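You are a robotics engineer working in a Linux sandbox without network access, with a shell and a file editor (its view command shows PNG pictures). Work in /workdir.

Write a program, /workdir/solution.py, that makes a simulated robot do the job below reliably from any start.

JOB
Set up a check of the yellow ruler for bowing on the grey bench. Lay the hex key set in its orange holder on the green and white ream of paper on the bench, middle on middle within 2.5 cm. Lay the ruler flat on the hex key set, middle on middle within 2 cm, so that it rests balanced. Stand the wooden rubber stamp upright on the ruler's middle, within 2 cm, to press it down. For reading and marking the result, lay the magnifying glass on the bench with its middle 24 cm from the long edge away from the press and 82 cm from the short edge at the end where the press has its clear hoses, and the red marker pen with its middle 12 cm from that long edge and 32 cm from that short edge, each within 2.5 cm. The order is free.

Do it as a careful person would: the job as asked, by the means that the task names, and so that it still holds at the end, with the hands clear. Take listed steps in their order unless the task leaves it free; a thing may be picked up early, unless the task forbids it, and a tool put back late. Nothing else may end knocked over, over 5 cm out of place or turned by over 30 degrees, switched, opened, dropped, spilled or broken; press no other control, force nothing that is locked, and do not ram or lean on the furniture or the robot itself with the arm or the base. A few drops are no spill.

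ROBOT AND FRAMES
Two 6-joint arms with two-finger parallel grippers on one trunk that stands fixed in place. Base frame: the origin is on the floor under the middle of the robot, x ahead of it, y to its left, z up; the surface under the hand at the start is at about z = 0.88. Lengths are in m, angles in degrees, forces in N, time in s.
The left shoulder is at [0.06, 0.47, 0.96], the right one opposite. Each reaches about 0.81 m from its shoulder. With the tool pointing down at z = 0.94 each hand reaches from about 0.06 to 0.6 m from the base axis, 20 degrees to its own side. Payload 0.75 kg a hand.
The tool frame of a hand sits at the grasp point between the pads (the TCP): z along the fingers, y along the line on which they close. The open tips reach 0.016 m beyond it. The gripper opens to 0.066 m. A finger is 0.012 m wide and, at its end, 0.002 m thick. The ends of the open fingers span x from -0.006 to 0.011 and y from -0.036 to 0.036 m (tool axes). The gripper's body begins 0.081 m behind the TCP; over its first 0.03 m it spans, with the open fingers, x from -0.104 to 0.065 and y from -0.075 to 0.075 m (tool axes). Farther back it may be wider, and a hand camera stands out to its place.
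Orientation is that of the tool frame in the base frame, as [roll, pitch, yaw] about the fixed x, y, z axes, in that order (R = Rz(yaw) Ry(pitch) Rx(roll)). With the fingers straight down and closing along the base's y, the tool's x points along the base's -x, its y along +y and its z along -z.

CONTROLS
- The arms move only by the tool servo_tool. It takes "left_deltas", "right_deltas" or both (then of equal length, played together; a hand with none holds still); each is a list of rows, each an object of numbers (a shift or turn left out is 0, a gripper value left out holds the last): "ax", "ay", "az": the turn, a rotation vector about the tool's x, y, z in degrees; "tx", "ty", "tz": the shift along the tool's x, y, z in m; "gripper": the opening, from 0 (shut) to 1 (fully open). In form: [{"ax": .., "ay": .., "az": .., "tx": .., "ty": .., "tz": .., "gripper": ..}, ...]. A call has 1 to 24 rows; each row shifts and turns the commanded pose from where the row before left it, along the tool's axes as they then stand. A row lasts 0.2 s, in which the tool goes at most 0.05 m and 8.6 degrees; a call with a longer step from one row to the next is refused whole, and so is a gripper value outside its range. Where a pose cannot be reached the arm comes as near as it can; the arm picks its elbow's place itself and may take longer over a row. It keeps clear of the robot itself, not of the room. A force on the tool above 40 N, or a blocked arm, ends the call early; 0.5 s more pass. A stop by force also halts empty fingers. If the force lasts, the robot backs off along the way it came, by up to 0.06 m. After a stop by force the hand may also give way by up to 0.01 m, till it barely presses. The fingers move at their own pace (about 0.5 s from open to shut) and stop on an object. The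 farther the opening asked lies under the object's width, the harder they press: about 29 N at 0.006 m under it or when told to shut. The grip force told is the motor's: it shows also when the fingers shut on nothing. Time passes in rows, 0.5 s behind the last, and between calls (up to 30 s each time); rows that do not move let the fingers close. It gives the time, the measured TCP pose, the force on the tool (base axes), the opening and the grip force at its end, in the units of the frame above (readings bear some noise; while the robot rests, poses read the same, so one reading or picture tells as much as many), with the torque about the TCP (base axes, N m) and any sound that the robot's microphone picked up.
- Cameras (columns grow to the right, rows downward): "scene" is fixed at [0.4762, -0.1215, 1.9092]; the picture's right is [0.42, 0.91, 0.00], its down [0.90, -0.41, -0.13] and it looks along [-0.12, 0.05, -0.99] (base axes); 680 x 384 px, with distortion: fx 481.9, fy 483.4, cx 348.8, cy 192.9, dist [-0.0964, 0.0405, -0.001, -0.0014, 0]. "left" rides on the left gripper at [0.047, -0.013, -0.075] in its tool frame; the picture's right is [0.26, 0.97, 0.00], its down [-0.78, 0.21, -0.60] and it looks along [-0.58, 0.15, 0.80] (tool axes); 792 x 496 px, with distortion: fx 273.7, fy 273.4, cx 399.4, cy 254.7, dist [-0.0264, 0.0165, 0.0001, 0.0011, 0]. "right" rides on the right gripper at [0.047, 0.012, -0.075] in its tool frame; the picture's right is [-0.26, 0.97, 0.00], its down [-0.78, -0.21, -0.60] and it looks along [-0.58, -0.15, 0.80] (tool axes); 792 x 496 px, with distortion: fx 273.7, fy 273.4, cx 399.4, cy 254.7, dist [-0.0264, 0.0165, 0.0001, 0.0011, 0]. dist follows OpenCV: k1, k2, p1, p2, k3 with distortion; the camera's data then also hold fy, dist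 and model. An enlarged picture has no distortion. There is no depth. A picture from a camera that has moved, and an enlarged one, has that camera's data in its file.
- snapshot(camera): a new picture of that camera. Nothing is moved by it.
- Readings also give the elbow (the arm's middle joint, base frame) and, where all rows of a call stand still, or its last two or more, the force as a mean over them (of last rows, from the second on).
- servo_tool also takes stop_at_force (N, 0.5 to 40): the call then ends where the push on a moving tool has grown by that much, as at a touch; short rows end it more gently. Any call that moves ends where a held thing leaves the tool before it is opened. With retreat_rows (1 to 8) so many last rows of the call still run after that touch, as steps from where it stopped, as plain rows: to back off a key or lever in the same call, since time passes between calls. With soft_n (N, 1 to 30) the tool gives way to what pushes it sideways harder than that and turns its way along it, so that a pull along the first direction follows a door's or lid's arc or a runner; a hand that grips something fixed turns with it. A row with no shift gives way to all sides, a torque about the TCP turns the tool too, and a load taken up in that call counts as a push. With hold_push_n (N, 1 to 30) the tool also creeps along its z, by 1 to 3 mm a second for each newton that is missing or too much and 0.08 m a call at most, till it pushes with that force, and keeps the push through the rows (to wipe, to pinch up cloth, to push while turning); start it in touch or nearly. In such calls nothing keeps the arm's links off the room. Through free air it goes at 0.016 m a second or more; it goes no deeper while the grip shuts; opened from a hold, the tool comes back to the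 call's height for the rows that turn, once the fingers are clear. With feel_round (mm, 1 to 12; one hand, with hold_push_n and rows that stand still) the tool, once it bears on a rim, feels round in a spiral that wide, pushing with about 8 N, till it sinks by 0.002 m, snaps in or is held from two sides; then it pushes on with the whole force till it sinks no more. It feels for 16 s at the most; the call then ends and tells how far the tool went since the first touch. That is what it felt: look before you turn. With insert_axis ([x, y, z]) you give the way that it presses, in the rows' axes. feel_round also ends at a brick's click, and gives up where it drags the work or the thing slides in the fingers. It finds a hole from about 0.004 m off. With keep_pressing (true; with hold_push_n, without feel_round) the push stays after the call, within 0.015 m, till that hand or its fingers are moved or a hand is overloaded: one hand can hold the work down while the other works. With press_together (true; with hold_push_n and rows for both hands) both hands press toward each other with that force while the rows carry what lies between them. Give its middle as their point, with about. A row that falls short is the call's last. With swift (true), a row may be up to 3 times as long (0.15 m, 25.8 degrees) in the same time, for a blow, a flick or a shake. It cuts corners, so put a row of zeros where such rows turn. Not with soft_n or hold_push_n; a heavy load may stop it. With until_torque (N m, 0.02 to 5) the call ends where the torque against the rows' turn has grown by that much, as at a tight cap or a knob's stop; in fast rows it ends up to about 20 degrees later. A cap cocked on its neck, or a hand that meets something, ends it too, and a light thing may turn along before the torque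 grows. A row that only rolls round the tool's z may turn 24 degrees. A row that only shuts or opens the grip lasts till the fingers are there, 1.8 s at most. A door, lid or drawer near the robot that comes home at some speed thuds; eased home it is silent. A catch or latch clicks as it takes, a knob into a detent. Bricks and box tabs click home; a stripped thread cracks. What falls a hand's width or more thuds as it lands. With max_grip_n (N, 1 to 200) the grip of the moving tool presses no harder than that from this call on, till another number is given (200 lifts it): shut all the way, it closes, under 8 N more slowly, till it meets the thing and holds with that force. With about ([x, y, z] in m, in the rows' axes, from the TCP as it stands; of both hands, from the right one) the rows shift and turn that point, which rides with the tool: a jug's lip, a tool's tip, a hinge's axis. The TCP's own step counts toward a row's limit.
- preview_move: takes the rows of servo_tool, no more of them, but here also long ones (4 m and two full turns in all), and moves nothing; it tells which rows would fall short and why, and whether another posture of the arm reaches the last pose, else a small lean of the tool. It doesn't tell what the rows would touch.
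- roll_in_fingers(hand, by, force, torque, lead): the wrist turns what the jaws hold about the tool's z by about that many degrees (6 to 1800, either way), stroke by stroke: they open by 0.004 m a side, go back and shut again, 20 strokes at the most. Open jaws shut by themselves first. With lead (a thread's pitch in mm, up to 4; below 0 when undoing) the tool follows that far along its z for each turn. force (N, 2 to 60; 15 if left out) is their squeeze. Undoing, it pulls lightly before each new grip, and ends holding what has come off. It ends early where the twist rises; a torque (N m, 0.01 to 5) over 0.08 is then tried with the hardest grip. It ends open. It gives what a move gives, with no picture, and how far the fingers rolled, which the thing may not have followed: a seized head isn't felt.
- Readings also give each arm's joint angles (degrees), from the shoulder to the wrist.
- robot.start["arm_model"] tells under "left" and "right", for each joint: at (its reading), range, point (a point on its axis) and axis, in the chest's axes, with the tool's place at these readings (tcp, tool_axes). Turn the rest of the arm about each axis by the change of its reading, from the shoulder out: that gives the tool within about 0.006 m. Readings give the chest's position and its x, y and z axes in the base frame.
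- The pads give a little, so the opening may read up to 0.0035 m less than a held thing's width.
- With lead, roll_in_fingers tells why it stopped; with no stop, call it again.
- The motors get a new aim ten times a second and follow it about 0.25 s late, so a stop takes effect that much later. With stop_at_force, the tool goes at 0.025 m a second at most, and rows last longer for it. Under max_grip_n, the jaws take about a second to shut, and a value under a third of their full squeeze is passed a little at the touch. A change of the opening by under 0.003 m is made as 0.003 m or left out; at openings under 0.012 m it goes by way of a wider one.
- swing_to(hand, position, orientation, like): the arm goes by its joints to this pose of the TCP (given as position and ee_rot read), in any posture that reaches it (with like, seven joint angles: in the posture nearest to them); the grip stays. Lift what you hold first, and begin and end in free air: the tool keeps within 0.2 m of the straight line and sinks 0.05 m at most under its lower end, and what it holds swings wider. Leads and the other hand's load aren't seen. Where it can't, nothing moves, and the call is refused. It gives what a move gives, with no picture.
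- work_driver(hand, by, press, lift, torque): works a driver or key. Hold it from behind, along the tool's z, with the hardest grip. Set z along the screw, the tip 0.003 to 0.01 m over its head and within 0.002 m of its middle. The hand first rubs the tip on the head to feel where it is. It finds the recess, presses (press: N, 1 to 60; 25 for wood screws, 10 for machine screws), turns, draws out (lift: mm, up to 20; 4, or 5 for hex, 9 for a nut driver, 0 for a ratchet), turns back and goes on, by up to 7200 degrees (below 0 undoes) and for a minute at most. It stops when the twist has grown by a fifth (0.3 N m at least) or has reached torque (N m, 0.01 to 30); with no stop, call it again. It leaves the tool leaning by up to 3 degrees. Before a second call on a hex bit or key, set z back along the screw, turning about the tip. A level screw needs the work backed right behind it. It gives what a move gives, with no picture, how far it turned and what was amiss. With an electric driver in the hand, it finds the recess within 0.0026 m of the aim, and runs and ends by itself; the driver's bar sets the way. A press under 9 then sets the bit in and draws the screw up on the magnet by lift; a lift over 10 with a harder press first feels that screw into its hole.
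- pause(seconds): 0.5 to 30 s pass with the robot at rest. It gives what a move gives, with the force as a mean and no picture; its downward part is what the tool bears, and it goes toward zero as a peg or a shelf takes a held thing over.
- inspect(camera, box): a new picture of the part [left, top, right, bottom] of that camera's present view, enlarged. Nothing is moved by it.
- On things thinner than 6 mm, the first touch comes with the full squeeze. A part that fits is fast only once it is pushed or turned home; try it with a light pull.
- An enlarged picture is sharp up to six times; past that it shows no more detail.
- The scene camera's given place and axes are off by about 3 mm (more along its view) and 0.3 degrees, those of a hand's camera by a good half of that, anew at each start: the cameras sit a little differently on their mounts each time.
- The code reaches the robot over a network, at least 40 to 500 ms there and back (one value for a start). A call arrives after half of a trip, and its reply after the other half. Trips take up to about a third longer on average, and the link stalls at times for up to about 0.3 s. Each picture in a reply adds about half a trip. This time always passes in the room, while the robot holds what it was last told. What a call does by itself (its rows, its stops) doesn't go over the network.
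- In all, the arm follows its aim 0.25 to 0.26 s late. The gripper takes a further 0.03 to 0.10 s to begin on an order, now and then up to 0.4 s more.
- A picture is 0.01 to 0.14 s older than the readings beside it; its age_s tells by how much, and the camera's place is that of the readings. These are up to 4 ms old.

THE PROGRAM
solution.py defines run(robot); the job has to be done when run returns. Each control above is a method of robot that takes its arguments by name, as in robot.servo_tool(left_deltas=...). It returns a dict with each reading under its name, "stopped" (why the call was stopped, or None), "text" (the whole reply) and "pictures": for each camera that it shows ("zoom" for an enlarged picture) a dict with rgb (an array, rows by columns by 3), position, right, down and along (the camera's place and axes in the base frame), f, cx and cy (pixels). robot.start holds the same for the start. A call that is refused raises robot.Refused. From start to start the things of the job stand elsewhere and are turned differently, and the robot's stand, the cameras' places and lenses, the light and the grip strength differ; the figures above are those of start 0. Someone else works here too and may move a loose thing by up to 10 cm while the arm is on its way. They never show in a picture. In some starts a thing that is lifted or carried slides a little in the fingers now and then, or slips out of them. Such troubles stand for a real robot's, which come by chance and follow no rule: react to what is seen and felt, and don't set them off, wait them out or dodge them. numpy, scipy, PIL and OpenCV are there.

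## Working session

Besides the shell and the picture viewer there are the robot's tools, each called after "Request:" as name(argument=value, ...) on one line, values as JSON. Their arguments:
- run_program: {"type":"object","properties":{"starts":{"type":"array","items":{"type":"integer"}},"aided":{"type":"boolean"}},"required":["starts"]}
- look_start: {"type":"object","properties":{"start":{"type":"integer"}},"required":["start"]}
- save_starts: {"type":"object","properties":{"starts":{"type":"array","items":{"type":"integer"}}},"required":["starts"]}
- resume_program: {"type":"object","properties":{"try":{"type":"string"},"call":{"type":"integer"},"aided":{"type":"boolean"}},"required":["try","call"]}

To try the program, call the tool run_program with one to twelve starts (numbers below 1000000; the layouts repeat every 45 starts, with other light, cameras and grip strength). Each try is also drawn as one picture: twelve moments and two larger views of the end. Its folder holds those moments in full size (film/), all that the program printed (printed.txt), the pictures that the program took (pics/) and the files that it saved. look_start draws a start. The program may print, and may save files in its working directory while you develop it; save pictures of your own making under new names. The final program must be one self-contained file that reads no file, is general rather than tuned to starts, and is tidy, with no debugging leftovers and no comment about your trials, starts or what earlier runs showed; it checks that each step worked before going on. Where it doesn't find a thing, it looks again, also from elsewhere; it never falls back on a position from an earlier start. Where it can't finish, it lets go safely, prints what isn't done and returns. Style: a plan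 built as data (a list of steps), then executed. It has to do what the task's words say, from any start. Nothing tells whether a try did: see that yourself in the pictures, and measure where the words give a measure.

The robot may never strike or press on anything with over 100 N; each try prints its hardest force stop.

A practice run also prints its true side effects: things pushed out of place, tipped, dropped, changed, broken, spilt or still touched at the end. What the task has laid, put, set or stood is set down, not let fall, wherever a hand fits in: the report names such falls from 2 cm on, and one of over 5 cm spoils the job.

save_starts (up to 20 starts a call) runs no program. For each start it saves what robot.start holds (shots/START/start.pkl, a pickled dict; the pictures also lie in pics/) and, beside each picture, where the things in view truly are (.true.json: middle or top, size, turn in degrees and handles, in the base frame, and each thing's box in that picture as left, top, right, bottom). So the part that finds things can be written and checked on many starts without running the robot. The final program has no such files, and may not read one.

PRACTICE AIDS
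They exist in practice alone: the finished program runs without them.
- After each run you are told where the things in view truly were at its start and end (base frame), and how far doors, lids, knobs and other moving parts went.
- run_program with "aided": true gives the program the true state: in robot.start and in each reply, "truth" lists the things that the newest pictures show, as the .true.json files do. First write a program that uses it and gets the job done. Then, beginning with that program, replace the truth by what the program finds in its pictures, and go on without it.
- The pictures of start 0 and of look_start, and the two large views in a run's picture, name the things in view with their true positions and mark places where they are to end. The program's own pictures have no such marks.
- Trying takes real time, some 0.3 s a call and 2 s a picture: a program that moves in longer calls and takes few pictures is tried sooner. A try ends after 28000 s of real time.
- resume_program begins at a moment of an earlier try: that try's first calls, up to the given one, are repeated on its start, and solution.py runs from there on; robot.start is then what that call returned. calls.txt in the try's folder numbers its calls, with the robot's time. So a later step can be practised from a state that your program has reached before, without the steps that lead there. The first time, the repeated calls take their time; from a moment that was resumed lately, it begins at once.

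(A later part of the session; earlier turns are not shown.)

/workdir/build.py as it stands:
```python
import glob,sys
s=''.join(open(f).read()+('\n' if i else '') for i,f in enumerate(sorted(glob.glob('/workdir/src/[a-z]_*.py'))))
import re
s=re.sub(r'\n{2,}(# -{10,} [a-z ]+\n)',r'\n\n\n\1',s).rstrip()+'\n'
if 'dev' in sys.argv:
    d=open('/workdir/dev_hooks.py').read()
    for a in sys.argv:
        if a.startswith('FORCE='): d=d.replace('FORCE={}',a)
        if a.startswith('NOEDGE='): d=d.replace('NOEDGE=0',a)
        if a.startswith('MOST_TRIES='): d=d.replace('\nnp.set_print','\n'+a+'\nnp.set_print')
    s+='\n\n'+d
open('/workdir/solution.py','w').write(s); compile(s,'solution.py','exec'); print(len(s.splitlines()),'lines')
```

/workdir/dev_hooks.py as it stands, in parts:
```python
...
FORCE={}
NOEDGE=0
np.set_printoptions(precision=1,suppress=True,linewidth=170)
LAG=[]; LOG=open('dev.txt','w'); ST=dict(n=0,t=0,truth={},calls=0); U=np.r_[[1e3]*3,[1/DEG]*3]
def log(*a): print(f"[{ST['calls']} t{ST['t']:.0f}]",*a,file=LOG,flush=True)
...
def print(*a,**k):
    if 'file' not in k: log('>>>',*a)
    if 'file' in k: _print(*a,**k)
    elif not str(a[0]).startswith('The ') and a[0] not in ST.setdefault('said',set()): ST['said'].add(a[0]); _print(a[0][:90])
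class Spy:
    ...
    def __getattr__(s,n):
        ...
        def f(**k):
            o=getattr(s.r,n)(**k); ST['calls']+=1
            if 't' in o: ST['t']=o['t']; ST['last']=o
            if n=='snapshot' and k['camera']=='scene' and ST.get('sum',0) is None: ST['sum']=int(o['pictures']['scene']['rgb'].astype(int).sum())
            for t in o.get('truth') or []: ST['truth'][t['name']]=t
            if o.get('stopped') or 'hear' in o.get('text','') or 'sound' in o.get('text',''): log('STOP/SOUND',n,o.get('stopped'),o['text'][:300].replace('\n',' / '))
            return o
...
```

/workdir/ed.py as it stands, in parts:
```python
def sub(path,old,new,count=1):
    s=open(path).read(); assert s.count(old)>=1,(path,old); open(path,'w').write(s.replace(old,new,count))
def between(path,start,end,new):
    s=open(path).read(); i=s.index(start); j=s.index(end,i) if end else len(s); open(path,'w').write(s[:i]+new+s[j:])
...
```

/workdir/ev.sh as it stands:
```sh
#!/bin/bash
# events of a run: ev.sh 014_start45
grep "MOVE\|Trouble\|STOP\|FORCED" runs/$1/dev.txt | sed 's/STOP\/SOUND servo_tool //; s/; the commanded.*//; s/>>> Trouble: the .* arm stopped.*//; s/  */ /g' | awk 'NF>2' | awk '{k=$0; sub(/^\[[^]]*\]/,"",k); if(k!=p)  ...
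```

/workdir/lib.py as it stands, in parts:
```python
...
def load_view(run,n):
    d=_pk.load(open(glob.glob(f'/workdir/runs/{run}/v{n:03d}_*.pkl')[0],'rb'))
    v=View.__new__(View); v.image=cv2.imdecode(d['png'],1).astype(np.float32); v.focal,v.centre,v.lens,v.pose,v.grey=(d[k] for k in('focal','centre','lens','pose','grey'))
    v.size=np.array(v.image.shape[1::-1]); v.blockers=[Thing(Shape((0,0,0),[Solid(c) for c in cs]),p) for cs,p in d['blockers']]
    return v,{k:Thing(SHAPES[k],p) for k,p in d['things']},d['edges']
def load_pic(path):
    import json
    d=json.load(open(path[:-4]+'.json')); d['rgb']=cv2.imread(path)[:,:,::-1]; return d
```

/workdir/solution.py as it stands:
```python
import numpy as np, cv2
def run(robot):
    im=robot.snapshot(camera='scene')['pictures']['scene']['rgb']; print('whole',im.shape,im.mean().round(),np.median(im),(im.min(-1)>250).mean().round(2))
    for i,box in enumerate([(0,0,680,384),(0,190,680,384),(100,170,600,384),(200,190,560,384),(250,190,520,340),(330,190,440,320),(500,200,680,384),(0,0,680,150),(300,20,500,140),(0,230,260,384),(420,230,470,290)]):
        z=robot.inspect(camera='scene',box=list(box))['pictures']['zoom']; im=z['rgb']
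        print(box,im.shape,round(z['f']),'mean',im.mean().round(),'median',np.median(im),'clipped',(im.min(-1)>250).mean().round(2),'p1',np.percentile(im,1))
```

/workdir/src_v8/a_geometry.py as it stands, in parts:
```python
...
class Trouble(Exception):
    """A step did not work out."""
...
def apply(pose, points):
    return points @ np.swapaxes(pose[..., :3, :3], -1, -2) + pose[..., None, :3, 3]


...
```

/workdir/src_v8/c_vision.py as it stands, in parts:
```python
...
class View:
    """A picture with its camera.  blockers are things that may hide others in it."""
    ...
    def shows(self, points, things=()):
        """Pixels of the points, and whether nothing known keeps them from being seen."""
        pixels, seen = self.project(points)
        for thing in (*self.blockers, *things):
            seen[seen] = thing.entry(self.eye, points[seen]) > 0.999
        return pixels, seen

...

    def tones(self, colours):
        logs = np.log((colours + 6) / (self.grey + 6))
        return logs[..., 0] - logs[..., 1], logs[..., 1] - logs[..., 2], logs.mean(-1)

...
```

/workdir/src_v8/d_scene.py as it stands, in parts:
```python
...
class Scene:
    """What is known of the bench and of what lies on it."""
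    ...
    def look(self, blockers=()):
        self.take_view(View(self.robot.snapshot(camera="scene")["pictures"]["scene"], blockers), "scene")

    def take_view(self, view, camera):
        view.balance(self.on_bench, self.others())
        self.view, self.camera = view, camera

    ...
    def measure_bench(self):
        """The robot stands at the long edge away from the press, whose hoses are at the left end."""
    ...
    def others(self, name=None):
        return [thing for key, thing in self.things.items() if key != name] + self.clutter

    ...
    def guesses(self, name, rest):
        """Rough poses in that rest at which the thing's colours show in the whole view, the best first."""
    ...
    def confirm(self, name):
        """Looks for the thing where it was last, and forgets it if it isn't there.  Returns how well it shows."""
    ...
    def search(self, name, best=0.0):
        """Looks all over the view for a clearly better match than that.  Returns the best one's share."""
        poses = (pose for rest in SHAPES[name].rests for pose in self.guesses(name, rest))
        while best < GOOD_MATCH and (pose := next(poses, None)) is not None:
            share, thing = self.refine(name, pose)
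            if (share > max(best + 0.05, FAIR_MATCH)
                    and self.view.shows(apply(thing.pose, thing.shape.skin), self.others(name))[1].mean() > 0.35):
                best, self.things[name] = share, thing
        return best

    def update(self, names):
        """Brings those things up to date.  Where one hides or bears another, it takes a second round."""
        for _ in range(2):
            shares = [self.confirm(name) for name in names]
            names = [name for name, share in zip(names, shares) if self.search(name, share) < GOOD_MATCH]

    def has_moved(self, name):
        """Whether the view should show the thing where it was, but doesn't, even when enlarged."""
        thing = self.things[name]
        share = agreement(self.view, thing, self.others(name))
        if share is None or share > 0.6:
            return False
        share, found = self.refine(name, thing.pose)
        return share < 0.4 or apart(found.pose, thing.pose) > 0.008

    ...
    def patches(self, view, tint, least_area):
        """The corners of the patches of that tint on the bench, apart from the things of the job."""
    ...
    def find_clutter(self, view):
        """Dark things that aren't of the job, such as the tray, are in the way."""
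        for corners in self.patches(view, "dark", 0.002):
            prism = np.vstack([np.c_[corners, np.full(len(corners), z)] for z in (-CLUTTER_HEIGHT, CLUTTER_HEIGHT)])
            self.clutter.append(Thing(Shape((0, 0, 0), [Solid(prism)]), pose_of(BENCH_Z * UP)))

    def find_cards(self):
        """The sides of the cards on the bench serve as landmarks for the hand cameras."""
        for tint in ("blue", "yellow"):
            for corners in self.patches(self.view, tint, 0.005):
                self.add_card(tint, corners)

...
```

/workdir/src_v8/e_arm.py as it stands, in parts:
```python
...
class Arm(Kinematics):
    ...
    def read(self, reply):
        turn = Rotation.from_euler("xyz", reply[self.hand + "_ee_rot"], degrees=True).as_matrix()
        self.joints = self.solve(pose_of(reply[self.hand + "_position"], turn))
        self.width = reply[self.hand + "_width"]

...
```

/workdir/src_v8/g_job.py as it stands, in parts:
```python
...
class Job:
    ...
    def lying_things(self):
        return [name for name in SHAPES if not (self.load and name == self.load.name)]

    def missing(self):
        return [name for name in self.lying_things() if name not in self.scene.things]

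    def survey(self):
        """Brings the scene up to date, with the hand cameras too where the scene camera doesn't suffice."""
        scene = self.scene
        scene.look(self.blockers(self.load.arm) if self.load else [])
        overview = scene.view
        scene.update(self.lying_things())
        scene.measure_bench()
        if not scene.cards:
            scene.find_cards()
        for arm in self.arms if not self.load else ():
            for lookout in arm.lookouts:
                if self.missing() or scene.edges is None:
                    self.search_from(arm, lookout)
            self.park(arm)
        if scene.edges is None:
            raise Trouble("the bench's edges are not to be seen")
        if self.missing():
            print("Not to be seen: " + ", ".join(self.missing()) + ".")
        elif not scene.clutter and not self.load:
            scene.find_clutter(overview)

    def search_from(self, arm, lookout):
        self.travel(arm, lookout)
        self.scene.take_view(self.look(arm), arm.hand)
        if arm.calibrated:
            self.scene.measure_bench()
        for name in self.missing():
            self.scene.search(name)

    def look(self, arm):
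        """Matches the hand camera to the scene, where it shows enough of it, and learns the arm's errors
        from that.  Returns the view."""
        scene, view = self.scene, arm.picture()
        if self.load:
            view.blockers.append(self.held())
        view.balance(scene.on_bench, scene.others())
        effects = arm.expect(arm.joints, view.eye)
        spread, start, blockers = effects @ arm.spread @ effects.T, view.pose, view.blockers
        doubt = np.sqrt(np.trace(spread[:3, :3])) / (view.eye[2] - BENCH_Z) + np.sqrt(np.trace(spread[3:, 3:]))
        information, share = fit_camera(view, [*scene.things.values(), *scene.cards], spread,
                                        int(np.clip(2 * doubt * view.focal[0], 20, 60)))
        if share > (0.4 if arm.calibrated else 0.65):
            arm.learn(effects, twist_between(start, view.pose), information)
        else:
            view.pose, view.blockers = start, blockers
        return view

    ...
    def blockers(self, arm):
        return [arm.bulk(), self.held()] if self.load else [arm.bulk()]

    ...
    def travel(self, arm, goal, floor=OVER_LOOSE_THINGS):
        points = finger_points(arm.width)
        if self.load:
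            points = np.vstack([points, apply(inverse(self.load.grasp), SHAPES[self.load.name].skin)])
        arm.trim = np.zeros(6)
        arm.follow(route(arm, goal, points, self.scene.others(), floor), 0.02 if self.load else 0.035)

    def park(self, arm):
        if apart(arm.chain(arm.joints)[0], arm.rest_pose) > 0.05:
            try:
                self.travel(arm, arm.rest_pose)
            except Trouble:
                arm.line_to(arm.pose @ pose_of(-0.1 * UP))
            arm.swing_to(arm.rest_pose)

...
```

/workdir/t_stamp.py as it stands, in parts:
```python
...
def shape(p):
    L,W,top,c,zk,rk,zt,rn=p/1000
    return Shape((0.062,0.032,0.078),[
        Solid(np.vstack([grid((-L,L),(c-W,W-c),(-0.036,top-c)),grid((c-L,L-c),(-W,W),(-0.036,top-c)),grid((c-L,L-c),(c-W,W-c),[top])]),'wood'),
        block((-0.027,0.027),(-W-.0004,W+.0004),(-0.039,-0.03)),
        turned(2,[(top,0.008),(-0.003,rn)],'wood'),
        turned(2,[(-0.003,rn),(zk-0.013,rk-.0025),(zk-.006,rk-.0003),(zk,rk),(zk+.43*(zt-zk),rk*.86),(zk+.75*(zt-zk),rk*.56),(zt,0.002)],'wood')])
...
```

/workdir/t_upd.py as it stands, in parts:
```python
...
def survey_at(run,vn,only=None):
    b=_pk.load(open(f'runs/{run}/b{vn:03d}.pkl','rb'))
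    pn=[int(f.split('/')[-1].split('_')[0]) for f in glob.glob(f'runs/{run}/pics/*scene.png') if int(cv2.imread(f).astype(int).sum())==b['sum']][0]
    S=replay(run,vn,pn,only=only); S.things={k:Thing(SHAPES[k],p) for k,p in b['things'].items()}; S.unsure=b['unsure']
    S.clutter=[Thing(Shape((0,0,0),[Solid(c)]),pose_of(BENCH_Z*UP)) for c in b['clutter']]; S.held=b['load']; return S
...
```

```bash
cd /workdir && cat ed.py && python3 - <<'E'
exec(open('ed.py').read())
sub(V,'''    def tones(self, colours):
''','''    def is_washed_out(self):
        """Whether it is so bright that the bench, and the lighter things with it, come out nearly white."""
        return self.grey.mean() > 238

    def tones(self, colours):
''')
sub(S,'''            if (share > max(best + 0.05, FAIR_MATCH)
                    and self.view.shows(apply(thing.pose, thing.shape.skin), self.others(name))[1].mean() > 0.35):
                best, self.things[name] = share, thing
        return best

    def update(self, names):
        """Brings those things up to date.  Where one hides or bears another, it takes a second round."""
        for _ in range(2):
            shares = [self.confirm(name) for name in names]
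            names = [name for name, share in zip(names, shares) if self.search(name, share) < GOOD_MATCH]
''','''            if share > max(best + 0.05, FAIR_MATCH) and self.is_in_view(name, thing):
                best, self.things[name] = share, thing
        return best

    def is_in_view(self, name, thing):
        return self.view.shows(apply(thing.pose, thing.shape.skin), self.others(name))[1].mean() > 0.35

    def update(self, names):
        """Brings those things up to date.  Where one hides or bears another, it takes a second round.
        Returns those that don't show well."""
        for _ in range(2):
            shares = [self.confirm(name) for name in names]
            names = [name for name, share in zip(names, shares) if self.search(name, share) < GOOD_MATCH]
        return names
''')
sub(S,'''        if share is None or share > 0.6:
            return False''','''        if share is None or share > 0.6 or self.view.is_washed_out():
            return False''')
between(J,'    def survey(self):','    def look(self, arm):','''    def survey(self):
        """Brings the scene up to date, with the hand cameras too where the scene camera doesn't suffice.
        A washed-out picture is good only for first guesses."""
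        scene = self.scene
        scene.look(self.blockers(self.load.arm) if self.load else [])
        overview, unchecked = scene.view, self.lying_things() if scene.view.is_washed_out() else []
        if not (unchecked and scene.things):
            scene.update(self.lying_things())
        if not unchecked:
            scene.measure_bench()
            scene.find_cards()
        for arm in self.arms if not self.load else ():
            for lookout in arm.lookouts:
                if unchecked or self.missing() or scene.edges is None:
                    unchecked = self.search_from(arm, lookout, unchecked)
            self.park(arm)
        if scene.edges is None:
            raise Trouble("the bench's edges are not to be seen")
        if self.missing():
            print("Not to be seen: " + ", ".join(self.missing()) + ".")
        elif not scene.clutter and not self.load:
            scene.find_clutter(overview)

    def search_from(self, arm, lookout, unchecked):
        """Looks from there for what is missing, and at the unchecked things.  Returns those that remain so."""
        scene = self.scene
        self.travel(arm, lookout)
        scene.take_view(self.look(arm), arm.hand)
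        if arm.calibrated:
            scene.measure_bench()
        names = [name for name in SHAPES if name not in scene.things
                 or (name in unchecked and scene.is_in_view(name, scene.things[name]))]
        doubtful = scene.update(names)
        return [name for name in unchecked if name in doubtful or name not in names]

''')
sub(S,'''        for tint in ("blue", "yellow"):
            for corners''','''        for tint in () if self.cards else ("blue", "yellow"):
            for corners''')
d=open('dev_hooks.py').read()
d=d.replace("NOEDGE=0\n","NOEDGE=0\nWASH=0\n").replace("            if 't' in o: ST['t']","""            if WASH and n in ('snapshot','inspect') and k['camera']=='scene':
                for p in o['pictures'].values():
                    if 'gain' not in ST: ST['gain']=WASH/np.median(p['rgb'][p['rgb'].mean(-1)>100])
                    p['rgb']=np.clip(p['rgb']*ST['gain'],0,255).astype('u1')
            if 't' in o: ST['t']""")
open('dev_hooks.py','w').write(d)
b=open('build.py').read().replace("        if a.startswith('MOST","        if a.startswith('WASH='): d=d.replace('WASH=0',a)\n        if a.startswith('MOST"); open('build.py','w').write(b)
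E
sed -n 118,140p dev_hooks.py; python3 build.py dev
```

```text
def sub(path,old,new,count=1):
    s=open(path).read(); assert s.count(old)>=1,(path,old); open(path,'w').write(s.replace(old,new,count))
def between(path,start,end,new):
    s=open(path).read(); i=s.index(start); j=s.index(end,i) if end else len(s); open(path,'w').write(s[:i]+new+s[j:])
G,T,V,S,A,P,J=['src/'+n+'.py' for n in ('a_geometry','b_things','c_vision','d_scene','e_arm','f_planner','g_job')]
def _(old,s,view):
    m=old(s,view); log('    mount',(m-view.pose)[:3,3]*1e3); return m
_fe=find_edge
def find_edge(view,things,outward,places,span,lighter):
    r=_fe(view,things,outward,places,span,lighter); cam=ST['job'].scene.camera; log('edge',cam,lighter,r and (round(r[0]/DEG,1),round(r[1],4)))
    return None if cam=='scene' and NOEDGE>=2-lighter else r
@wrap(Job,'make_move')
def _(old,s):
    try: return old(s)
    except (ValueError,QhullError): log('>>> Trouble: EXCEPTION',traceback.format_exc()); raise
def run(robot):
    try: ST['job']=Job(Spy(robot)); ST['job'].run()
    except Exception: log(traceback.format_exc()); raise
    finally: pickle.dump(LAG,open('lag.pkl','wb')); log('RSS',__import__('resource').getrusage(0).ru_maxrss//1024)
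1998 lines
```

Request:
run_program(starts=[236])

```text
start 236: the program ran to its end; ended at 788 s after 449 calls; force stops 0; side effects: none; picture: runs/040_start236/film.png
truly, at the start (base frame, m): hex key set middle [0.425, 0.136, 0.894], turned 180.0 degrees; ream of paper middle [0.425, -0.027, 0.906], turned -171.0 degrees; ruler middle [0.351, -0.206, 0.881], turned 180.0 degrees; rubber stamp middle [0.317, -0.259, 0.919], turned 180.0 degrees; magnifying glass middle [0.333, -0.511, 0.889], turned 180.0 degrees; layout bench top [0.57, -0.33, 0.88], turned 180.0 degrees; marker pen middle [0.351, 0.225, 0.889], turned 180.0 degrees; spray bottle trigger middle [0.82, 0.441, 1.105], turned to -0.0 degrees (shut 0.0, open 20.0); blank blue card middle [0.62, 0.195, 0.88], its own corners [[0.52, 0.347, 0.88], [0.51, 0.05, 0.88], [0.72, 0.043, 0.88], [0.73, 0.339, 0.88]], 100% lying open
truly, at the end (base frame, m): hex key set middle [0.426, -0.029, 0.946], turned 129.0 degrees; ream of paper middle [0.425, -0.027, 0.906], turned -171.0 degrees; ruler middle [0.425, -0.027, 0.962], turned 49.0 degrees; rubber stamp middle [0.427, -0.027, 1.002], turned -142.0 degrees; magnifying glass middle [0.456, -0.352, 0.909], turned -160.0 degrees; layout bench top [0.57, -0.33, 0.88], turned 180.0 degrees; marker pen middle [0.344, 0.151, 0.889], turned 129.0 degrees
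truly, parts that move: spray bottle trigger turns from 0 (shut) to 20 (open) degrees: -0 at the start, -0 to -0 on the way, -0 at the end; air blast knob turns from -120 (shut) to 120 (open) degrees: 0 at the start, 0 to 0 on the way, 0 at the end
Trouble: the marker pen is not where it was.
Trouble: something is in the right hand's way down.
Not to be seen: magnifying glass.
Trouble: no way was found to go on.
Not done: nothing.
```

```bash
cd /workdir && ./ev.sh 040_start236; grep "survey v" runs/040_start236/dev.txt | cut -c1-240; python3 - <<'E'
import pickle,glob
for f in sorted(glob.glob('/workdir/runs/040_start236/b*.pkl'))[:3]:
    print(f,[c[c[:,2]>0,:2].round(3).tolist() for c in pickle.load(open(f,'rb'))['clutter']])
f=sorted(glob.glob('/workdir/runs/038_start234/b*.pkl'))[2]
print(f,[c[c[:,2]>0,:2].round(3).tolist() for c in pickle.load(open(f,'rb'))['clutter']])
E
```

```text
[44 t72] MOVE hex key set left cost 0.8 lean 30 up 1 roll 0 s -1 to [425.1 -28.9 946.5] yaw -51
[102 t160] MOVE marker pen left cost 0.1 lean 0 up 1 roll 0 s 2 to [341.6 149.5 889.2] yaw -51
[109 t175] >>> Trouble: the marker pen is not where it was.
[127 t223] MOVE marker pen left cost 0.1 lean 0 up 1 roll 0 s 2 to [341.6 149.5 889.2] yaw -51
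[192 t319] MOVE ruler right cost 1.6 lean 15 up 1 roll 0 s 27 to [425.4 -29.1 962. ] yaw -131
[254 t420] MOVE rubber stamp right cost 0.4 lean 30 up 1 roll 0 s 1 to [ 427.4 -27.3 1002.5] yaw -141
[311 t504] MOVE magnifying glass right cost 0.0 lean 0 up 1 roll 0 s 10 to [ 463.5 -350.2 889. ] yaw 19
[347 t543] >>> Trouble: something is in the right hand's way down.
[349 t545] MOVE magnifying glass right cost 0.2 lean -18 up 1 roll -0 s 12 to [ 463.5 -350.2 889. ] yaw 19
[398 t630] >>> Trouble: no way was found to go on.
[44 t72] survey v6  rea:0.425,-0.029,0.880,9 hex:0.426,0.134,0.880,0 mar:0.351,0.222,0.880,0 rul:0.351,-0.207,0.880,0 rub:0.318,-0.257,0.883,-178 mag:0.333,-0.505,0.880,0
[102 t160] survey v21  rea:0.425,-0.029,0.880,9 mar:0.351,0.222,0.880,0 rul:0.352,-0.207,0.880,-0 rub:0.318,-0.257,0.883,180 mag:0.335,-0.505,0.880,-0 hex:0.427,-0.031,0.932,-50
[127 t223] survey v31  rea:0.425,-0.029,0.880,9 rul:0.352,-0.207,0.880,-0 rub:0.318,-0.258,0.883,-180 mag:0.335,-0.505,0.880,0 hex:0.426,-0.031,0.932,-50 mar:0.283,0.266,0.880,-1
[192 t319] survey v46  rea:0.425,-0.029,0.880,9 rul:0.351,-0.206,0.880,-1 rub:0.318,-0.257,0.883,-180 mag:0.335,-0.505,0.880,-1 hex:0.425,-0.029,0.932,-51 mar:0.343,0.147,0.880,-51
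[254 t420] survey v61  rea:0.425,-0.029,0.880,9 rub:0.319,-0.257,0.883,-180 mag:0.334,-0.505,0.880,-1 hex:0.425,-0.030,0.932,-51 mar:0.343,0.147,0.880,-51 rul:0.427,-0.027,0.961,-131
[311 t504] survey v76  rea:0.425,-0.029,0.880,9 mag:0.335,-0.505,0.880,-1 hex:0.425,-0.030,0.932,-51 mar:0.343,0.147,0.880,-51 rul:0.427,-0.027,0.961,-131 rub:0.427,-0.028,0.963,-141
[349 t545] survey v87  rea:0.425,-0.029,0.880,9 hex:0.425,-0.030,0.932,-51 mar:0.343,0.147,0.880,-51 rul:0.427,-0.027,0.961,-131 rub:0.427,-0.028,0.963,-141
[398 t630] survey v99  rea:0.425,-0.029,0.880,9 hex:0.426,-0.031,0.932,-51 mar:0.343,0.147,0.880,-51 rul:0.427,-0.027,0.961,-131 rub:0.427,-0.028,0.963,-141
[415 t683] survey v106  rea:0.425,-0.029,0.880,9 hex:0.426,-0.031,0.932,-51 mar:0.343,0.147,0.880,-51 rul:0.427,-0.027,0.961,-131 rub:0.427,-0.029,0.963,-141
[432 t735] survey v113  rea:0.425,-0.029,0.880,9 hex:0.426,-0.031,0.932,-51 mar:0.343,0.147,0.880,-51 rul:0.427,-0.027,0.961,-131 rub:0.427,-0.029,0.964,-141
[449 t788] survey v120  rea:0.425,-0.029,0.880,9 hex:0.427,-0.031,0.932,-50 mar:0.343,0.147,0.880,-51 rul:0.427,-0.027,0.961,-131 rub:0.427,-0.029,0.964,-141 mag:0.465,-0.357,0.880,18
/workdir/runs/040_start236/b006.pkl []
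/workdir/runs/040_start236/b021.pkl [[[0.735, -0.345], [0.743, -0.35], [0.745, -0.668], [0.743, -0.673], [0.705, -0.673], [0.698, -0.665], [0.73, -0.348]], [[0.58, -0.803], [0.688, -0.798], [0.685, -0.873]]]
/workdir/runs/040_start236/b031.pkl [[[0.735, -0.345], [0.743, -0.35], [0.745, -0.668], [0.743, -0.673], [0.705, -0.673], [0.698, -0.665], [0.73, -0.348]], [[0.58, -0.803], [0.688, -0.798], [0.685, -0.873]]]
/workdir/runs/038_start234/b018.pkl [[[0.628, -0.72], [0.73, -0.723], [0.733, -0.798], [0.728, -0.865], [0.625, -0.863], [0.623, -0.725]], [[0.55, -0.338], [0.775, -0.338], [0.785, -0.348], [0.788, -0.64], [0.783, -0.67], [0.548, -0.668], [0.543, -0.64], [0.543, -0.348]]]
```

View /workdir/runs/040_start236/film.png

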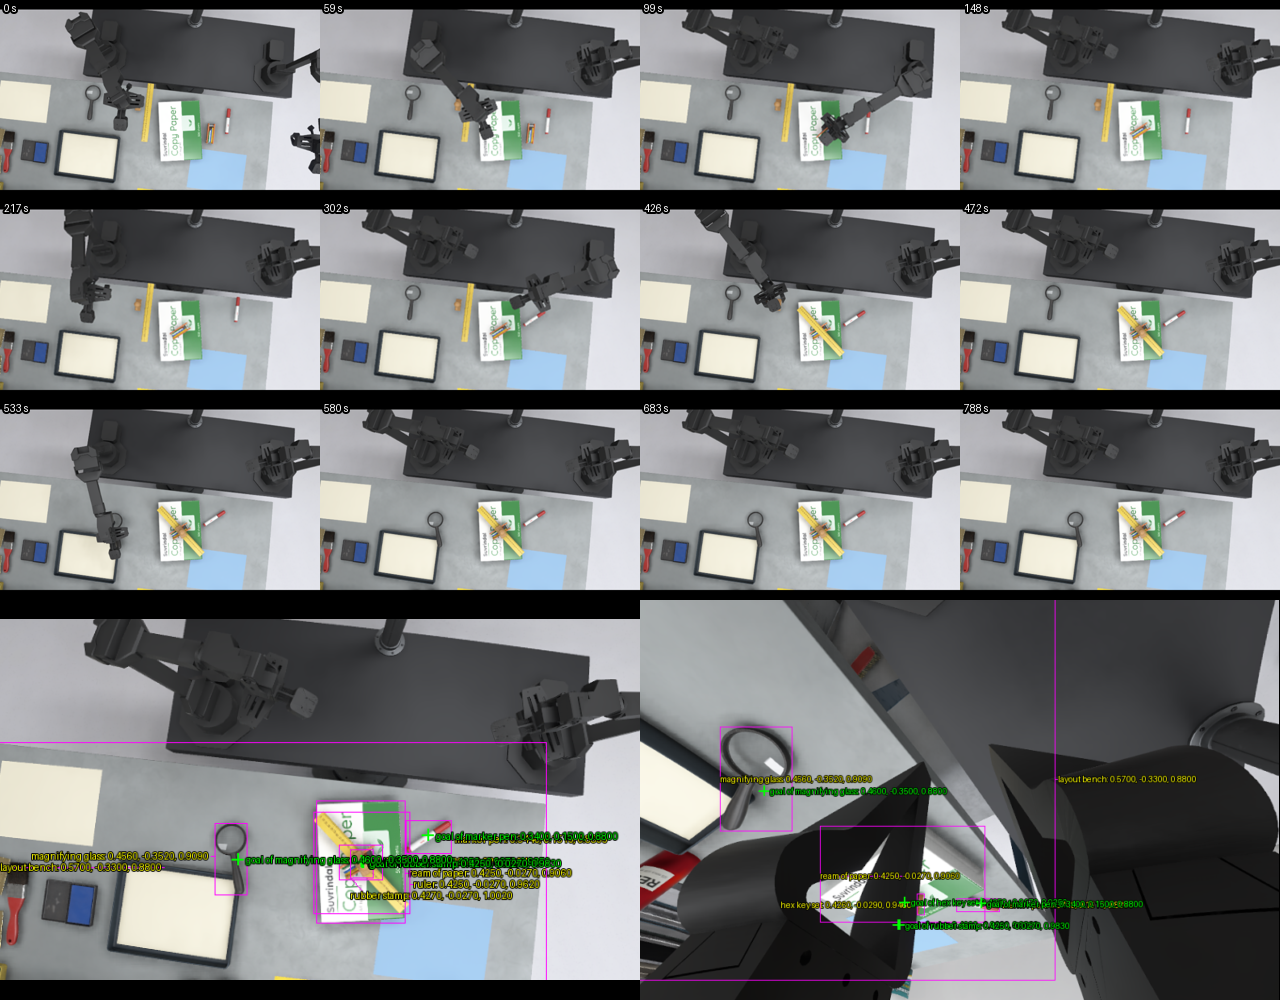

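```bash
cd /workdir && cat > t_clut.py <<'E'
from lib import *
import sys
def test(run,gain,f,pn=3):
    b=sorted(glob.glob(f'runs/{run}/v*scene.pkl'))[0]; _,things,edges=load_view(run,int(b.split('/v')[-1][:3]))
    p=load_pic(sorted(glob.glob(f'runs/{run}/pics/*scene.png'))[1]); S=Scene(None); S.things,S.edges=things,edges
    v=View(p); S.take_view(v,'scene')
    if gain: p['rgb']=np.clip(p['rgb']*(gain/v.grey.mean()),0,255); v=View(p); S.take_view(v,'scene')
    v.grey=v.grey*f
    return [(c.min(0).round(2).tolist(),c.max(0).round(2).tolist()) for c in S.patches(v,'dark',0.002) if c[:,0].min()<.7 and c[:,1].max()>-.7]
for f in (1,1.15,1.3,1.45,1.6): print(f,test('040_start236',0,f))
for run in ('038_start231','038_start234','038_start237','038_start242','038_start240'):
    print(run,test(run,0,1))
    for gain,f in ((260,1.45),(350,1.45),(450,1.45)): print('   ',gain,f,test(run,gain,f))
E
python3 t_clut.py
```

```text
1 [([0.7, -0.67], [0.75, -0.35])]
1.15 [([0.5, -0.68], [0.75, -0.35])]
1.3 [([0.5, -0.68], [0.75, -0.34])]
1.45 [([0.5, -0.68], [0.75, -0.34])]
1.6 [([0.49, -0.68], [0.75, -0.34])]
038_start231 [([0.58, -0.81], [0.69, -0.67]), ([0.5, -0.62], [0.74, -0.29])]
    260 1.45 [([0.57, -0.81], [0.7, -0.65]), ([0.48, -0.63], [0.75, -0.28])]
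    350 1.45 [([0.58, -0.81], [0.69, -0.67]), ([0.49, -0.62], [0.74, -0.28])]
    450 1.45 [([0.58, -0.81], [0.69, -0.67]), ([0.5, -0.62], [0.74, -0.28])]
038_start234 [([0.54, -0.67], [0.79, -0.34])]
    260 1.45 [([0.53, -0.68], [0.8, -0.33])]
    350 1.45 [([0.54, -0.67], [0.79, -0.34])]
    450 1.45 [([0.55, -0.67], [0.79, -0.34])]
038_start237 [([0.49, -0.67], [0.73, -0.33])]
    260 1.45 [([0.47, -0.68], [0.86, -0.29])]
    350 1.45 [([0.49, -0.67], [0.74, -0.33])]
    450 1.45 [([0.49, -0.67], [0.73, -0.34])]
038_start242 [([0.5, -0.68], [0.75, -0.34])]
    260 1.45 [([0.57, -0.79], [0.7, -0.7]), ([0.48, -0.69], [0.88, -0.3])]
    350 1.45 [([0.68, -0.66], [0.73, -0.35]), ([0.5, -0.66], [0.73, -0.34])]
    450 1.45 []
038_start240 [([0.5, -0.68], [0.75, -0.34])]
    260 1.45 [([0.49, -0.68], [0.76, -0.33])]
    350 1.45 [([0.5, -0.68], [0.75, -0.34])]
    450 1.45 [([0.5, -0.68], [0.75, -0.34])]
```

```bash
cd /workdir && python3 - <<'E'
exec(open('ed.py').read())
sub(S,'''such as the tray, are in the way."""
''','''such as the tray, are in the way.  Washed out, they look less dark."""
        if view.is_washed_out():
            view.grey = 1.3 * view.grey
''')
E
python3 build.py dev WASH=400
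```

```text
2000 lines
```

Request:
run_program(starts=[243,244,245,246,247,248], aided=true)

```text
start 243: the program ran to its end; ended at 580 s after 389 calls; force stops 0; side effects: none; picture: runs/041_start243/film.png
truly, at the start (base frame, m): hex key set middle [0.377, 0.3, 0.894], turned 180.0 degrees; ream of paper middle [0.525, 0.055, 0.906], turned -3.0 degrees; ruler middle [0.379, -0.089, 0.881], turned 180.0 degrees; rubber stamp middle [0.327, -0.197, 0.919], turned 180.0 degrees; magnifying glass middle [0.327, -0.446, 0.889], turned 180.0 degrees; layout bench top [0.57, -0.28, 0.88], turned 180.0 degrees; marker pen middle [0.309, 0.367, 0.889], turned 180.0 degrees; blank blue card middle [0.62, 0.245, 0.88], its own corners [[0.52, 0.397, 0.88], [0.51, 0.1, 0.88], [0.72, 0.093, 0.88], [0.73, 0.389, 0.88]], 100% lying open; finished work tray middle [0.615, -0.445, 0.895], turned -90.0 degrees; gold flower proof card middle [0.615, -0.445, 0.884], its own corners [[0.51, -0.297, 0.884], [0.51, -0.594, 0.884], [0.72, -0.594, 0.884], [0.72, -0.297, 0.884]], 100% lying open
truly, at the end (base frame, m): hex key set middle [0.526, 0.055, 0.946], turned 137.0 degrees; ream of paper middle [0.525, 0.055, 0.906], turned -3.0 degrees; ruler middle [0.528, 0.056, 0.962], turned -133.0 degrees; rubber stamp middle [0.531, 0.056, 1.002], turned -134.0 degrees; magnifying glass middle [0.455, -0.302, 0.889], turned 87.0 degrees; layout bench top [0.57, -0.28, 0.88], turned 180.0 degrees; marker pen middle [0.348, 0.194, 0.889], turned 57.0 degrees
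truly, parts that move: air blast knob turns from -120 (shut) to 120 (open) degrees: 0 at the start, 0 to 0 on the way, 0 at the end
All is done.

start 244: the program ran to its end; ended at 550 s after 376 calls; force stops 0; side effects: none; picture: runs/041_start244/film.png
truly, at the start (base frame, m): hex key set middle [0.342, 0.136, 0.894], turned -180.0 degrees; ream of paper middle [0.428, -0.079, 0.906], turned -12.0 degrees; ruler middle [0.376, -0.233, 0.881], turned -180.0 degrees; rubber stamp middle [0.369, -0.283, 0.919], turned -180.0 degrees; magnifying glass middle [0.381, -0.459, 0.889], turned -180.0 degrees; layout bench top [0.57, -0.33, 0.88], turned -180.0 degrees; marker pen middle [0.421, 0.323, 0.889], turned -180.0 degrees; blank blue card middle [0.62, 0.195, 0.88], its own corners [[0.52, 0.347, 0.88], [0.51, 0.05, 0.88], [0.72, 0.043, 0.88], [0.73, 0.34, 0.88]], 100% lying open; finished work tray middle [0.615, -0.495, 0.895], turned -90.0 degrees; gold flower proof card middle [0.615, -0.495, 0.884], its own corners [[0.51, -0.347, 0.884], [0.51, -0.644, 0.884], [0.72, -0.644, 0.884], [0.72, -0.347, 0.884]], 100% lying open
truly, at the end (base frame, m): hex key set middle [0.429, -0.078, 0.946], turned 129.0 degrees; ream of paper middle [0.428, -0.079, 0.906], turned -12.0 degrees; ruler middle [0.429, -0.078, 0.961], turned -132.0 degrees; rubber stamp middle [0.43, -0.077, 1.002], turned -142.0 degrees; magnifying glass middle [0.454, -0.342, 0.889], turned -112.0 degrees; layout bench top [0.57, -0.33, 0.88], turned -180.0 degrees; marker pen middle [0.34, 0.155, 0.889], turned 129.0 degrees
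All is done.

start 245: the program ran to its end; ended at 612 s after 363 calls; force stops 0; side effects: none; picture: runs/041_start245/film.png
truly, at the start (base frame, m): hex key set middle [0.292, 0.329, 0.894], turned 180.0 degrees; ream of paper middle [0.47, 0.19, 0.906], turned 180.0 degrees; ruler middle [0.438, -0.01, 0.881], turned 180.0 degrees; rubber stamp middle [0.386, -0.129, 0.919], turned 180.0 degrees; magnifying glass middle [0.339, -0.315, 0.889], turned 180.0 degrees; layout bench top [0.57, -0.13, 0.88], turned 180.0 degrees; marker pen middle [0.441, 0.419, 0.889], turned 180.0 degrees; blank blue card middle [0.62, 0.395, 0.88], its own corners [[0.52, 0.547, 0.88], [0.51, 0.25, 0.88], [0.72, 0.243, 0.88], [0.73, 0.539, 0.88]], 100% lying open; finished work tray middle [0.615, -0.295, 0.895], turned -90.0 degrees; gold flower proof card middle [0.615, -0.295, 0.884], its own corners [[0.51, -0.147, 0.884], [0.51, -0.444, 0.884], [0.72, -0.444, 0.884], [0.72, -0.147, 0.884]], 100% lying open
truly, at the end (base frame, m): hex key set middle [0.469, 0.188, 0.946], turned 90.0 degrees; ream of paper middle [0.47, 0.19, 0.906], turned 180.0 degrees; ruler middle [0.469, 0.188, 0.962], turned 160.0 degrees; rubber stamp middle [0.472, 0.187, 1.002], turned -171.0 degrees; magnifying glass middle [0.457, -0.148, 0.889], turned -139.0 degrees; layout bench top [0.57, -0.13, 0.88], turned 180.0 degrees; marker pen middle [0.346, 0.349, 0.889], turned 170.0 degrees
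truly, parts that move: air blast knob turns from -120 (shut) to 120 (open) degrees: 0 at the start, 0 to 0 on the way, 0 at the end
All is done.

start 246: the program ran to its end; ended at 570 s after 369 calls; force stops 0; side effects: none; picture: runs/041_start246/film.png
truly, at the start (base frame, m): hex key set middle [0.355, 0.164, 0.894], turned 180.0 degrees; ream of paper middle [0.462, 0.001, 0.906], turned -176.0 degrees; ruler middle [0.425, -0.19, 0.881], turned 180.0 degrees; rubber stamp middle [0.357, -0.27, 0.919], turned 180.0 degrees; magnifying glass middle [0.292, -0.349, 0.889], turned 180.0 degrees; layout bench top [0.57, -0.33, 0.88], turned 180.0 degrees; marker pen middle [0.296, 0.353, 0.889], turned 180.0 degrees; blank blue card middle [0.62, 0.195, 0.88], its own corners [[0.52, 0.347, 0.88], [0.51, 0.05, 0.88], [0.72, 0.043, 0.88], [0.73, 0.339, 0.88]], 100% lying open
truly, at the end (base frame, m): hex key set middle [0.463, -0.002, 0.946], turned 135.0 degrees; ream of paper middle [0.462, 0.001, 0.906], turned -176.0 degrees; ruler middle [0.462, -0.003, 0.962], turned 54.0 degrees; rubber stamp middle [0.463, -0.001, 1.002], turned -135.0 degrees; magnifying glass middle [0.456, -0.342, 0.889], turned -116.0 degrees; layout bench top [0.57, -0.33, 0.88], turned 180.0 degrees; marker pen middle [0.344, 0.148, 0.889], turned -176.0 degrees
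truly, parts that move: air blast knob turns from -120 (shut) to 120 (open) degrees: 0 at the start, 0 to 0 on the way, 0 at the end
All is done.

start 247: the program ran to its end; ended at 2845 s after 1446 calls; force stops 0; side effects: none; picture: runs/041_start247/film.png
truly, at the start (base frame, m): hex key set middle [0.426, 0.14, 0.894], turned 180.0 degrees; ream of paper middle [0.591, -0.102, 0.906], turned 84.0 degrees; ruler middle [0.313, -0.241, 0.881], turned 180.0 degrees; rubber stamp middle [0.419, -0.304, 0.919], turned 180.0 degrees; magnifying glass middle [0.34, -0.57, 0.889], turned 180.0 degrees; layout bench top [0.57, -0.38, 0.88], turned 180.0 degrees; marker pen middle [0.397, 0.314, 0.889], turned 180.0 degrees; blank blue card middle [0.62, 0.145, 0.88], its own corners [[0.52, 0.297, 0.88], [0.51, 0.0, 0.88], [0.72, -0.007, 0.88], [0.73, 0.289, 0.88]], 100% lying open
truly, at the end (base frame, m): hex key set middle [0.59, -0.101, 0.946], turned 13.0 degrees; ream of paper middle [0.591, -0.102, 0.906], turned 84.0 degrees; ruler middle [0.586, -0.102, 0.962], turned -116.0 degrees; rubber stamp middle [0.589, -0.101, 1.002], turned -117.0 degrees; magnifying glass middle [0.435, -0.623, 0.889], turned 176.0 degrees; layout bench top [0.57, -0.38, 0.88], turned 180.0 degrees; marker pen middle [0.346, 0.098, 0.889], turned 124.0 degrees
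truly, parts that move: air blast knob turns from -120 (shut) to 120 (open) degrees: 0 at the start, 0 to 0 on the way, 0 at the end
Trouble: the magnifying glass is not where it was.
Trouble: the magnifying glass is not in the right hand as it should be.
Trouble: something is in the right hand's way down.
Not done: magnifying glass.

start 248: the program ran to its end; ended at 1230 s after 614 calls; force stops 0; side effects: none; picture: runs/041_start248/film.png
truly, at the start (base frame, m): hex key set middle [0.516, 0.359, 0.894], turned 180.0 degrees; ream of paper middle [0.583, 0.191, 0.906], turned 176.0 degrees; ruler middle [0.535, -0.007, 0.881], turned 180.0 degrees; rubber stamp middle [0.635, -0.133, 0.919], turned 180.0 degrees; magnifying glass middle [0.41, -0.424, 0.889], turned 180.0 degrees; layout bench top [0.67, -0.23, 0.88], turned 180.0 degrees; marker pen middle [0.422, 0.472, 0.889], turned 180.0 degrees
truly, at the end (base frame, m): hex key set middle [0.609, 0.185, 0.946], turned 164.0 degrees; ream of paper middle [0.607, 0.185, 0.906], turned 175.0 degrees; ruler middle [0.61, 0.184, 0.962], turned 106.0 degrees; rubber stamp middle [0.397, 0.059, 0.919], turned -140.0 degrees; magnifying glass middle [0.558, -0.244, 0.889], turned -145.0 degrees; layout bench top [0.67, -0.23, 0.88], turned 180.0 degrees; marker pen middle [0.438, 0.255, 0.889], turned 84.0 degrees
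truly, parts that move: air blast knob turns from -120 (shut) to 120 (open) degrees: 0 at the start, 0 to 0 on the way, 0 at the end
Trouble: the hex key set is not where it was.
Trouble: the left arm stopped in row 2 (left hand): the held thing left the tool; the comm
Trouble: the right arm stopped in row 12 (right hand): the held thing left the tool; the c
Not to be seen: hex key set.
Trouble: no way was found to go on.
Not done: hex key set, ruler, rubber stamp.
```

```bash
cd /workdir && ./ev.sh 041_start247 | head -24; grep "survey v" runs/041_start247/dev.txt | cut -c1-330 | sed 's/\[[-0-9. ]*\]//g' | head -9; echo;  ./ev.sh 041_start248;  grep "survey v" runs/041_start248/dev.txt | sed 's/\[[-0-9. ]*\]//g'| cut -c1-260
```

```text
[37 t75] MOVE marker pen left cost 0.0 lean 0 up 1 roll 0 s 2 to [341. 94.1 889.2] yaw -56
[112 t190] MOVE magnifying glass right cost 0.0 lean 0 up 1 roll 0 s 10 to [ 466. -404.7 889. ] yaw 4
[120 t204] >>> Trouble: the magnifying glass is not where it was.
[140 t255] MOVE magnifying glass right cost 0.0 lean 0 up 1 roll 0 s 10 to [ 466. -404.7 889. ] yaw 4
[165 t286] >>> Trouble: the magnifying glass is not in the right hand as it should be.
[187 t339] MOVE magnifying glass right cost 0.8 lean 23 up 1 roll 0 s 8 to [ 466. -404.7 889. ] yaw 13
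[212 t370] >>> Trouble: the magnifying glass is not in the right hand as it should be.
[234 t424] MOVE magnifying glass right cost 0.9 lean 0 up 1 roll 0 s 6 to [ 466. -404.7 889. ] yaw -176
[239 t437] >>> Trouble: the magnifying glass is not where it was.
[259 t490] MOVE magnifying glass right cost 0.9 lean 0 up 1 roll 0 s 6 to [ 466. -404.7 889. ] yaw -176
[283 t522] >>> Trouble: the magnifying glass is not in the right hand as it should be.
[305 t579] MOVE magnifying glass right cost 1.1 lean -22 up 1 roll 0 s 12 to [ 466. -404.7 889. ] yaw 4
[329 t609] >>> Trouble: the magnifying glass is not in the right hand as it should be.
[351 t663] MOVE magnifying glass right cost 1.7 lean 30 up 1 roll 0 s 9 to [ 466. -404.7 889. ] yaw -146
[366 t687] >>> Trouble: something is in the right hand's way down.
[387 t742] MOVE magnifying glass right cost 1.8 lean -30 up 1 roll 0 s 3 to [ 466. -404.7 889. ] yaw -176
[414 t781] >>> Trouble: the magnifying glass is not in the right hand as it should be.
[437 t843] MOVE magnifying glass right cost 2.7 lean 30 up 1 roll 0 s 7 to [ 466. -404.7 889. ] yaw 34
[442 t854] >>> Trouble: the magnifying glass is not where it was.
[462 t905] MOVE magnifying glass right cost 2.7 lean 30 up 1 roll 0 s 7 to [ 466. -404.7 889. ] yaw 34
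[476 t924] >>> Trouble: something is in the right hand's way down.
[496 t976] MOVE magnifying glass right cost 2.9 lean -30 up 1 roll 0 s 13 to [ 466. -404.7 889. ] yaw 4
[518 t1004] >>> Trouble: the magnifying glass is not in the right hand as it should be.
[540 t1058] MOVE magnifying glass right cost 3.3 lean -7 up 1 roll 0 s 6 to [ 466. -404.7 889. ] yaw -176
[37 t75] survey v7  rea:0.589,-0.104,0.880,-96 mag:0.337,-0.572,0.880,-1 hex:0.425,0.136,0.880,0 mar:0.395,0.308,0.880,-0 rul:0.313,-0.246,0.880,1 rub:0.417,-0.300,0.883,6
[112 t190] survey v24  rea:0.589,-0.104,0.880,-96 mag:0.337,-0.572,0.880,-1 hex:0.424,0.136,0.880,1 rul:0.313,-0.246,0.880,0 rub:0.418,-0.301,0.883,1 mar:0.343,0.093,0.880,-55
[140 t255] survey v35  rea:0.588,-0.104,0.880,-96 mag:0.337,-0.572,0.880,-0 hex:0.424,0.136,0.880,1 rul:0.313,-0.246,0.880,1 rub:0.418,-0.301,0.883,0 mar:0.343,0.093,0.880,-55
[187 t339] survey v47  rea:0.588,-0.104,0.880,-97 mag:0.342,-0.574,0.880,-0 hex:0.425,0.136,0.880,1 rul:0.313,-0.246,0.880,0 rub:0.417,-0.301,0.883,0 mar:0.343,0.093,0.880,-55
[234 t424] survey v59  rea:0.587,-0.103,0.880,-96 mag:0.344,-0.575,0.880,-0 hex:0.424,0.136,0.880,1 rul:0.313,-0.246,0.880,1 rub:0.417,-0.301,0.883,0 mar:0.343,0.093,0.880,-55
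[259 t490] survey v68  rea:0.587,-0.103,0.880,-96 mag:0.344,-0.575,0.880,-0 hex:0.424,0.136,0.880,1 rul:0.313,-0.246,0.880,1 rub:0.417,-0.301,0.883,0 mar:0.343,0.092,0.880,-55
[305 t579] survey v80  rea:0.587,-0.103,0.880,-96 mag:0.348,-0.577,0.880,-0 hex:0.424,0.136,0.880,1 rul:0.313,-0.246,0.880,1 rub:0.417,-0.300,0.883,-0 mar:0.343,0.093,0.880,-55
[351 t663] survey v92  rea:0.587,-0.103,0.880,-96 mag:0.348,-0.578,0.880,-0 hex:0.424,0.136,0.880,1 rul:0.313,-0.246,0.880,1 rub:0.416,-0.300,0.883,-1 mar:0.343,0.093,0.880,-55
[387 t742] survey v104  rea:0.587,-0.103,0.880,-96 mag:0.348,-0.578,0.880,-0 hex:0.424,0.136,0.880,1 rul:0.313,-0.246,0.880,1 rub:0.416,-0.300,0.883,-1 mar:0.343,0.093,0.880,-56

[71 t110] MOVE ream of paper left cost 0.1 SLIDE lean 30 up 1 roll 0 s -167 to [606.2 182.9 906.2] yaw -4
[119 t203] MOVE hex key set left cost 2.0 lean 30 up 1 roll 0 s -16 to [604.8 175.4 946.5] yaw -15
[127 t216] >>> Trouble: the hex key set is not where it was.
[143 t271] MOVE hex key set left cost 2.4 lean 30 up 1 roll 0 s -1 to [604.6 176. 946.5] yaw -15
[170 t312] stopped in row 2 (left hand): the held thing left the tool
[184 t349] MOVE hex key set left cost 0.7 lean 30 up 1 roll 0 s -1 to [604.9 176.3 946.5] yaw -15
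[246 t461] MOVE marker pen left cost 4.9 lean 0 up 1 roll 20 s 2 to [434.2 245.5 889.2] yaw -95
[317 t579] MOVE ruler left cost 3.3 lean 45 up 1 roll 0 s -35 to [605.2 176.9 962. ] yaw -75
[378 t688] MOVE magnifying glass right cost 3.7 lean 30 up 1 roll 0 s 7 to [ 557.8 -249.2 889. ] yaw 35
[403 t724] stopped in row 12 (right hand): the held thing left the tool
[421 t775] MOVE magnifying glass right cost 3.5 lean 30 up 1 roll 0 s 7 to [ 557.7 -249.2 889. ] yaw 35
[488 t897] MOVE rubber stamp right cost 5.4 lean 45 up 1 roll 0 s 2 to [400. 50. 919.] yaw -140
[563 t1047] >>> Trouble: no way was found to go on.
[71 t110] survey v5  rea:0.582,0.185,0.880,-4 rul:0.534,-0.013,0.880,0 mag:0.412,-0.427,0.880,0 mar:0.422,0.464,0.880,-0 hex:0.518,0.352,0.880,-0 rub:0.630,-0.139,0.880,1RP
[119 t203] survey v17  rea:0.605,0.175,0.880,-5 rul:0.532,-0.013,0.880,1 mag:0.411,-0.427,0.880,0 mar:0.423,0.464,0.880,-0 hex:0.518,0.353,0.880,1 rub:0.630,-0.139,0.880,1RP
[143 t271] survey v26  rea:0.605,0.176,0.880,-5 rul:0.531,-0.016,0.880,1 mag:0.411,-0.427,0.880,-1 mar:0.423,0.464,0.880,-0 rub:0.629,-0.137,0.880,155 hex:0.477,0.422,0.880,-0
[184 t349] survey v38  rea:0.605,0.176,0.880,-5 rul:0.531,-0.016,0.880,0 mag:0.410,-0.427,0.880,-1 mar:0.423,0.464,0.880,-1 rub:0.631,-0.139,0.880,158 hex:0.604,0.177,0.932,-14
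[246 t461] survey v53  rea:0.605,0.177,0.880,-5 rul:0.532,-0.016,0.880,0 mag:0.410,-0.427,0.880,-1 mar:0.423,0.464,0.880,-1 rub:0.632,-0.139,0.880,177 hex:0.606,0.178,0.932,-16
[317 t579] survey v68  rea:0.605,0.177,0.880,-5 rul:0.532,-0.017,0.880,1 mag:0.411,-0.427,0.880,-1 rub:0.632,-0.140,0.880,-180 hex:0.605,0.177,0.932,-16 mar:0.436,0.247,0.880,-96
[378 t688] survey v82  rea:0.603,0.177,0.880,-5 mag:0.409,-0.425,0.880,1 rub:0.632,-0.140,0.880,179 hex:0.605,0.177,0.932,-16 mar:0.436,0.246,0.880,-96 rul:0.608,0.177,0.961,-74
[421 t775] survey v92  rea:0.603,0.177,0.880,-5 rub:0.633,-0.140,0.880,-180 hex:0.605,0.177,0.932,-16 mar:0.435,0.246,0.880,-96 rul:0.608,0.177,0.961,-74 mag:0.469,-0.386,0.880,7
[488 t897] survey v109  rea:0.603,0.177,0.880,-5 rub:0.634,-0.140,0.880,180 hex:0.604,0.177,0.932,-15 mar:0.435,0.246,0.880,-96 rul:0.608,0.177,0.961,-74 mag:0.556,-0.247,0.880,37
[563 t1047] survey v126  rea:0.603,0.177,0.880,-5 mar:0.435,0.246,0.880,-96 mag:0.556,-0.246,0.880,38 rub:0.397,0.052,0.880,-140 rul:0.654,0.161,0.932,105
[580 t1108] survey v133  rea:0.603,0.177,0.880,-5 mar:0.435,0.246,0.880,-96 mag:0.556,-0.246,0.880,37 rub:0.397,0.052,0.880,-140 rul:0.654,0.161,0.932,106
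[597 t1169] survey v140  rea:0.603,0.177,0.880,-5 mar:0.435,0.246,0.880,-96 mag:0.556,-0.246,0.880,38 rub:0.397,0.051,0.880,-140 rul:0.654,0.161,0.932,106
[614 t1230] survey v147  rea:0.603,0.177,0.880,-5 mar:0.435,0.247,0.880,-96 mag:0.556,-0.246,0.880,38 rub:0.397,0.051,0.880,-140 rul:0.654,0.161,0.932,106
```

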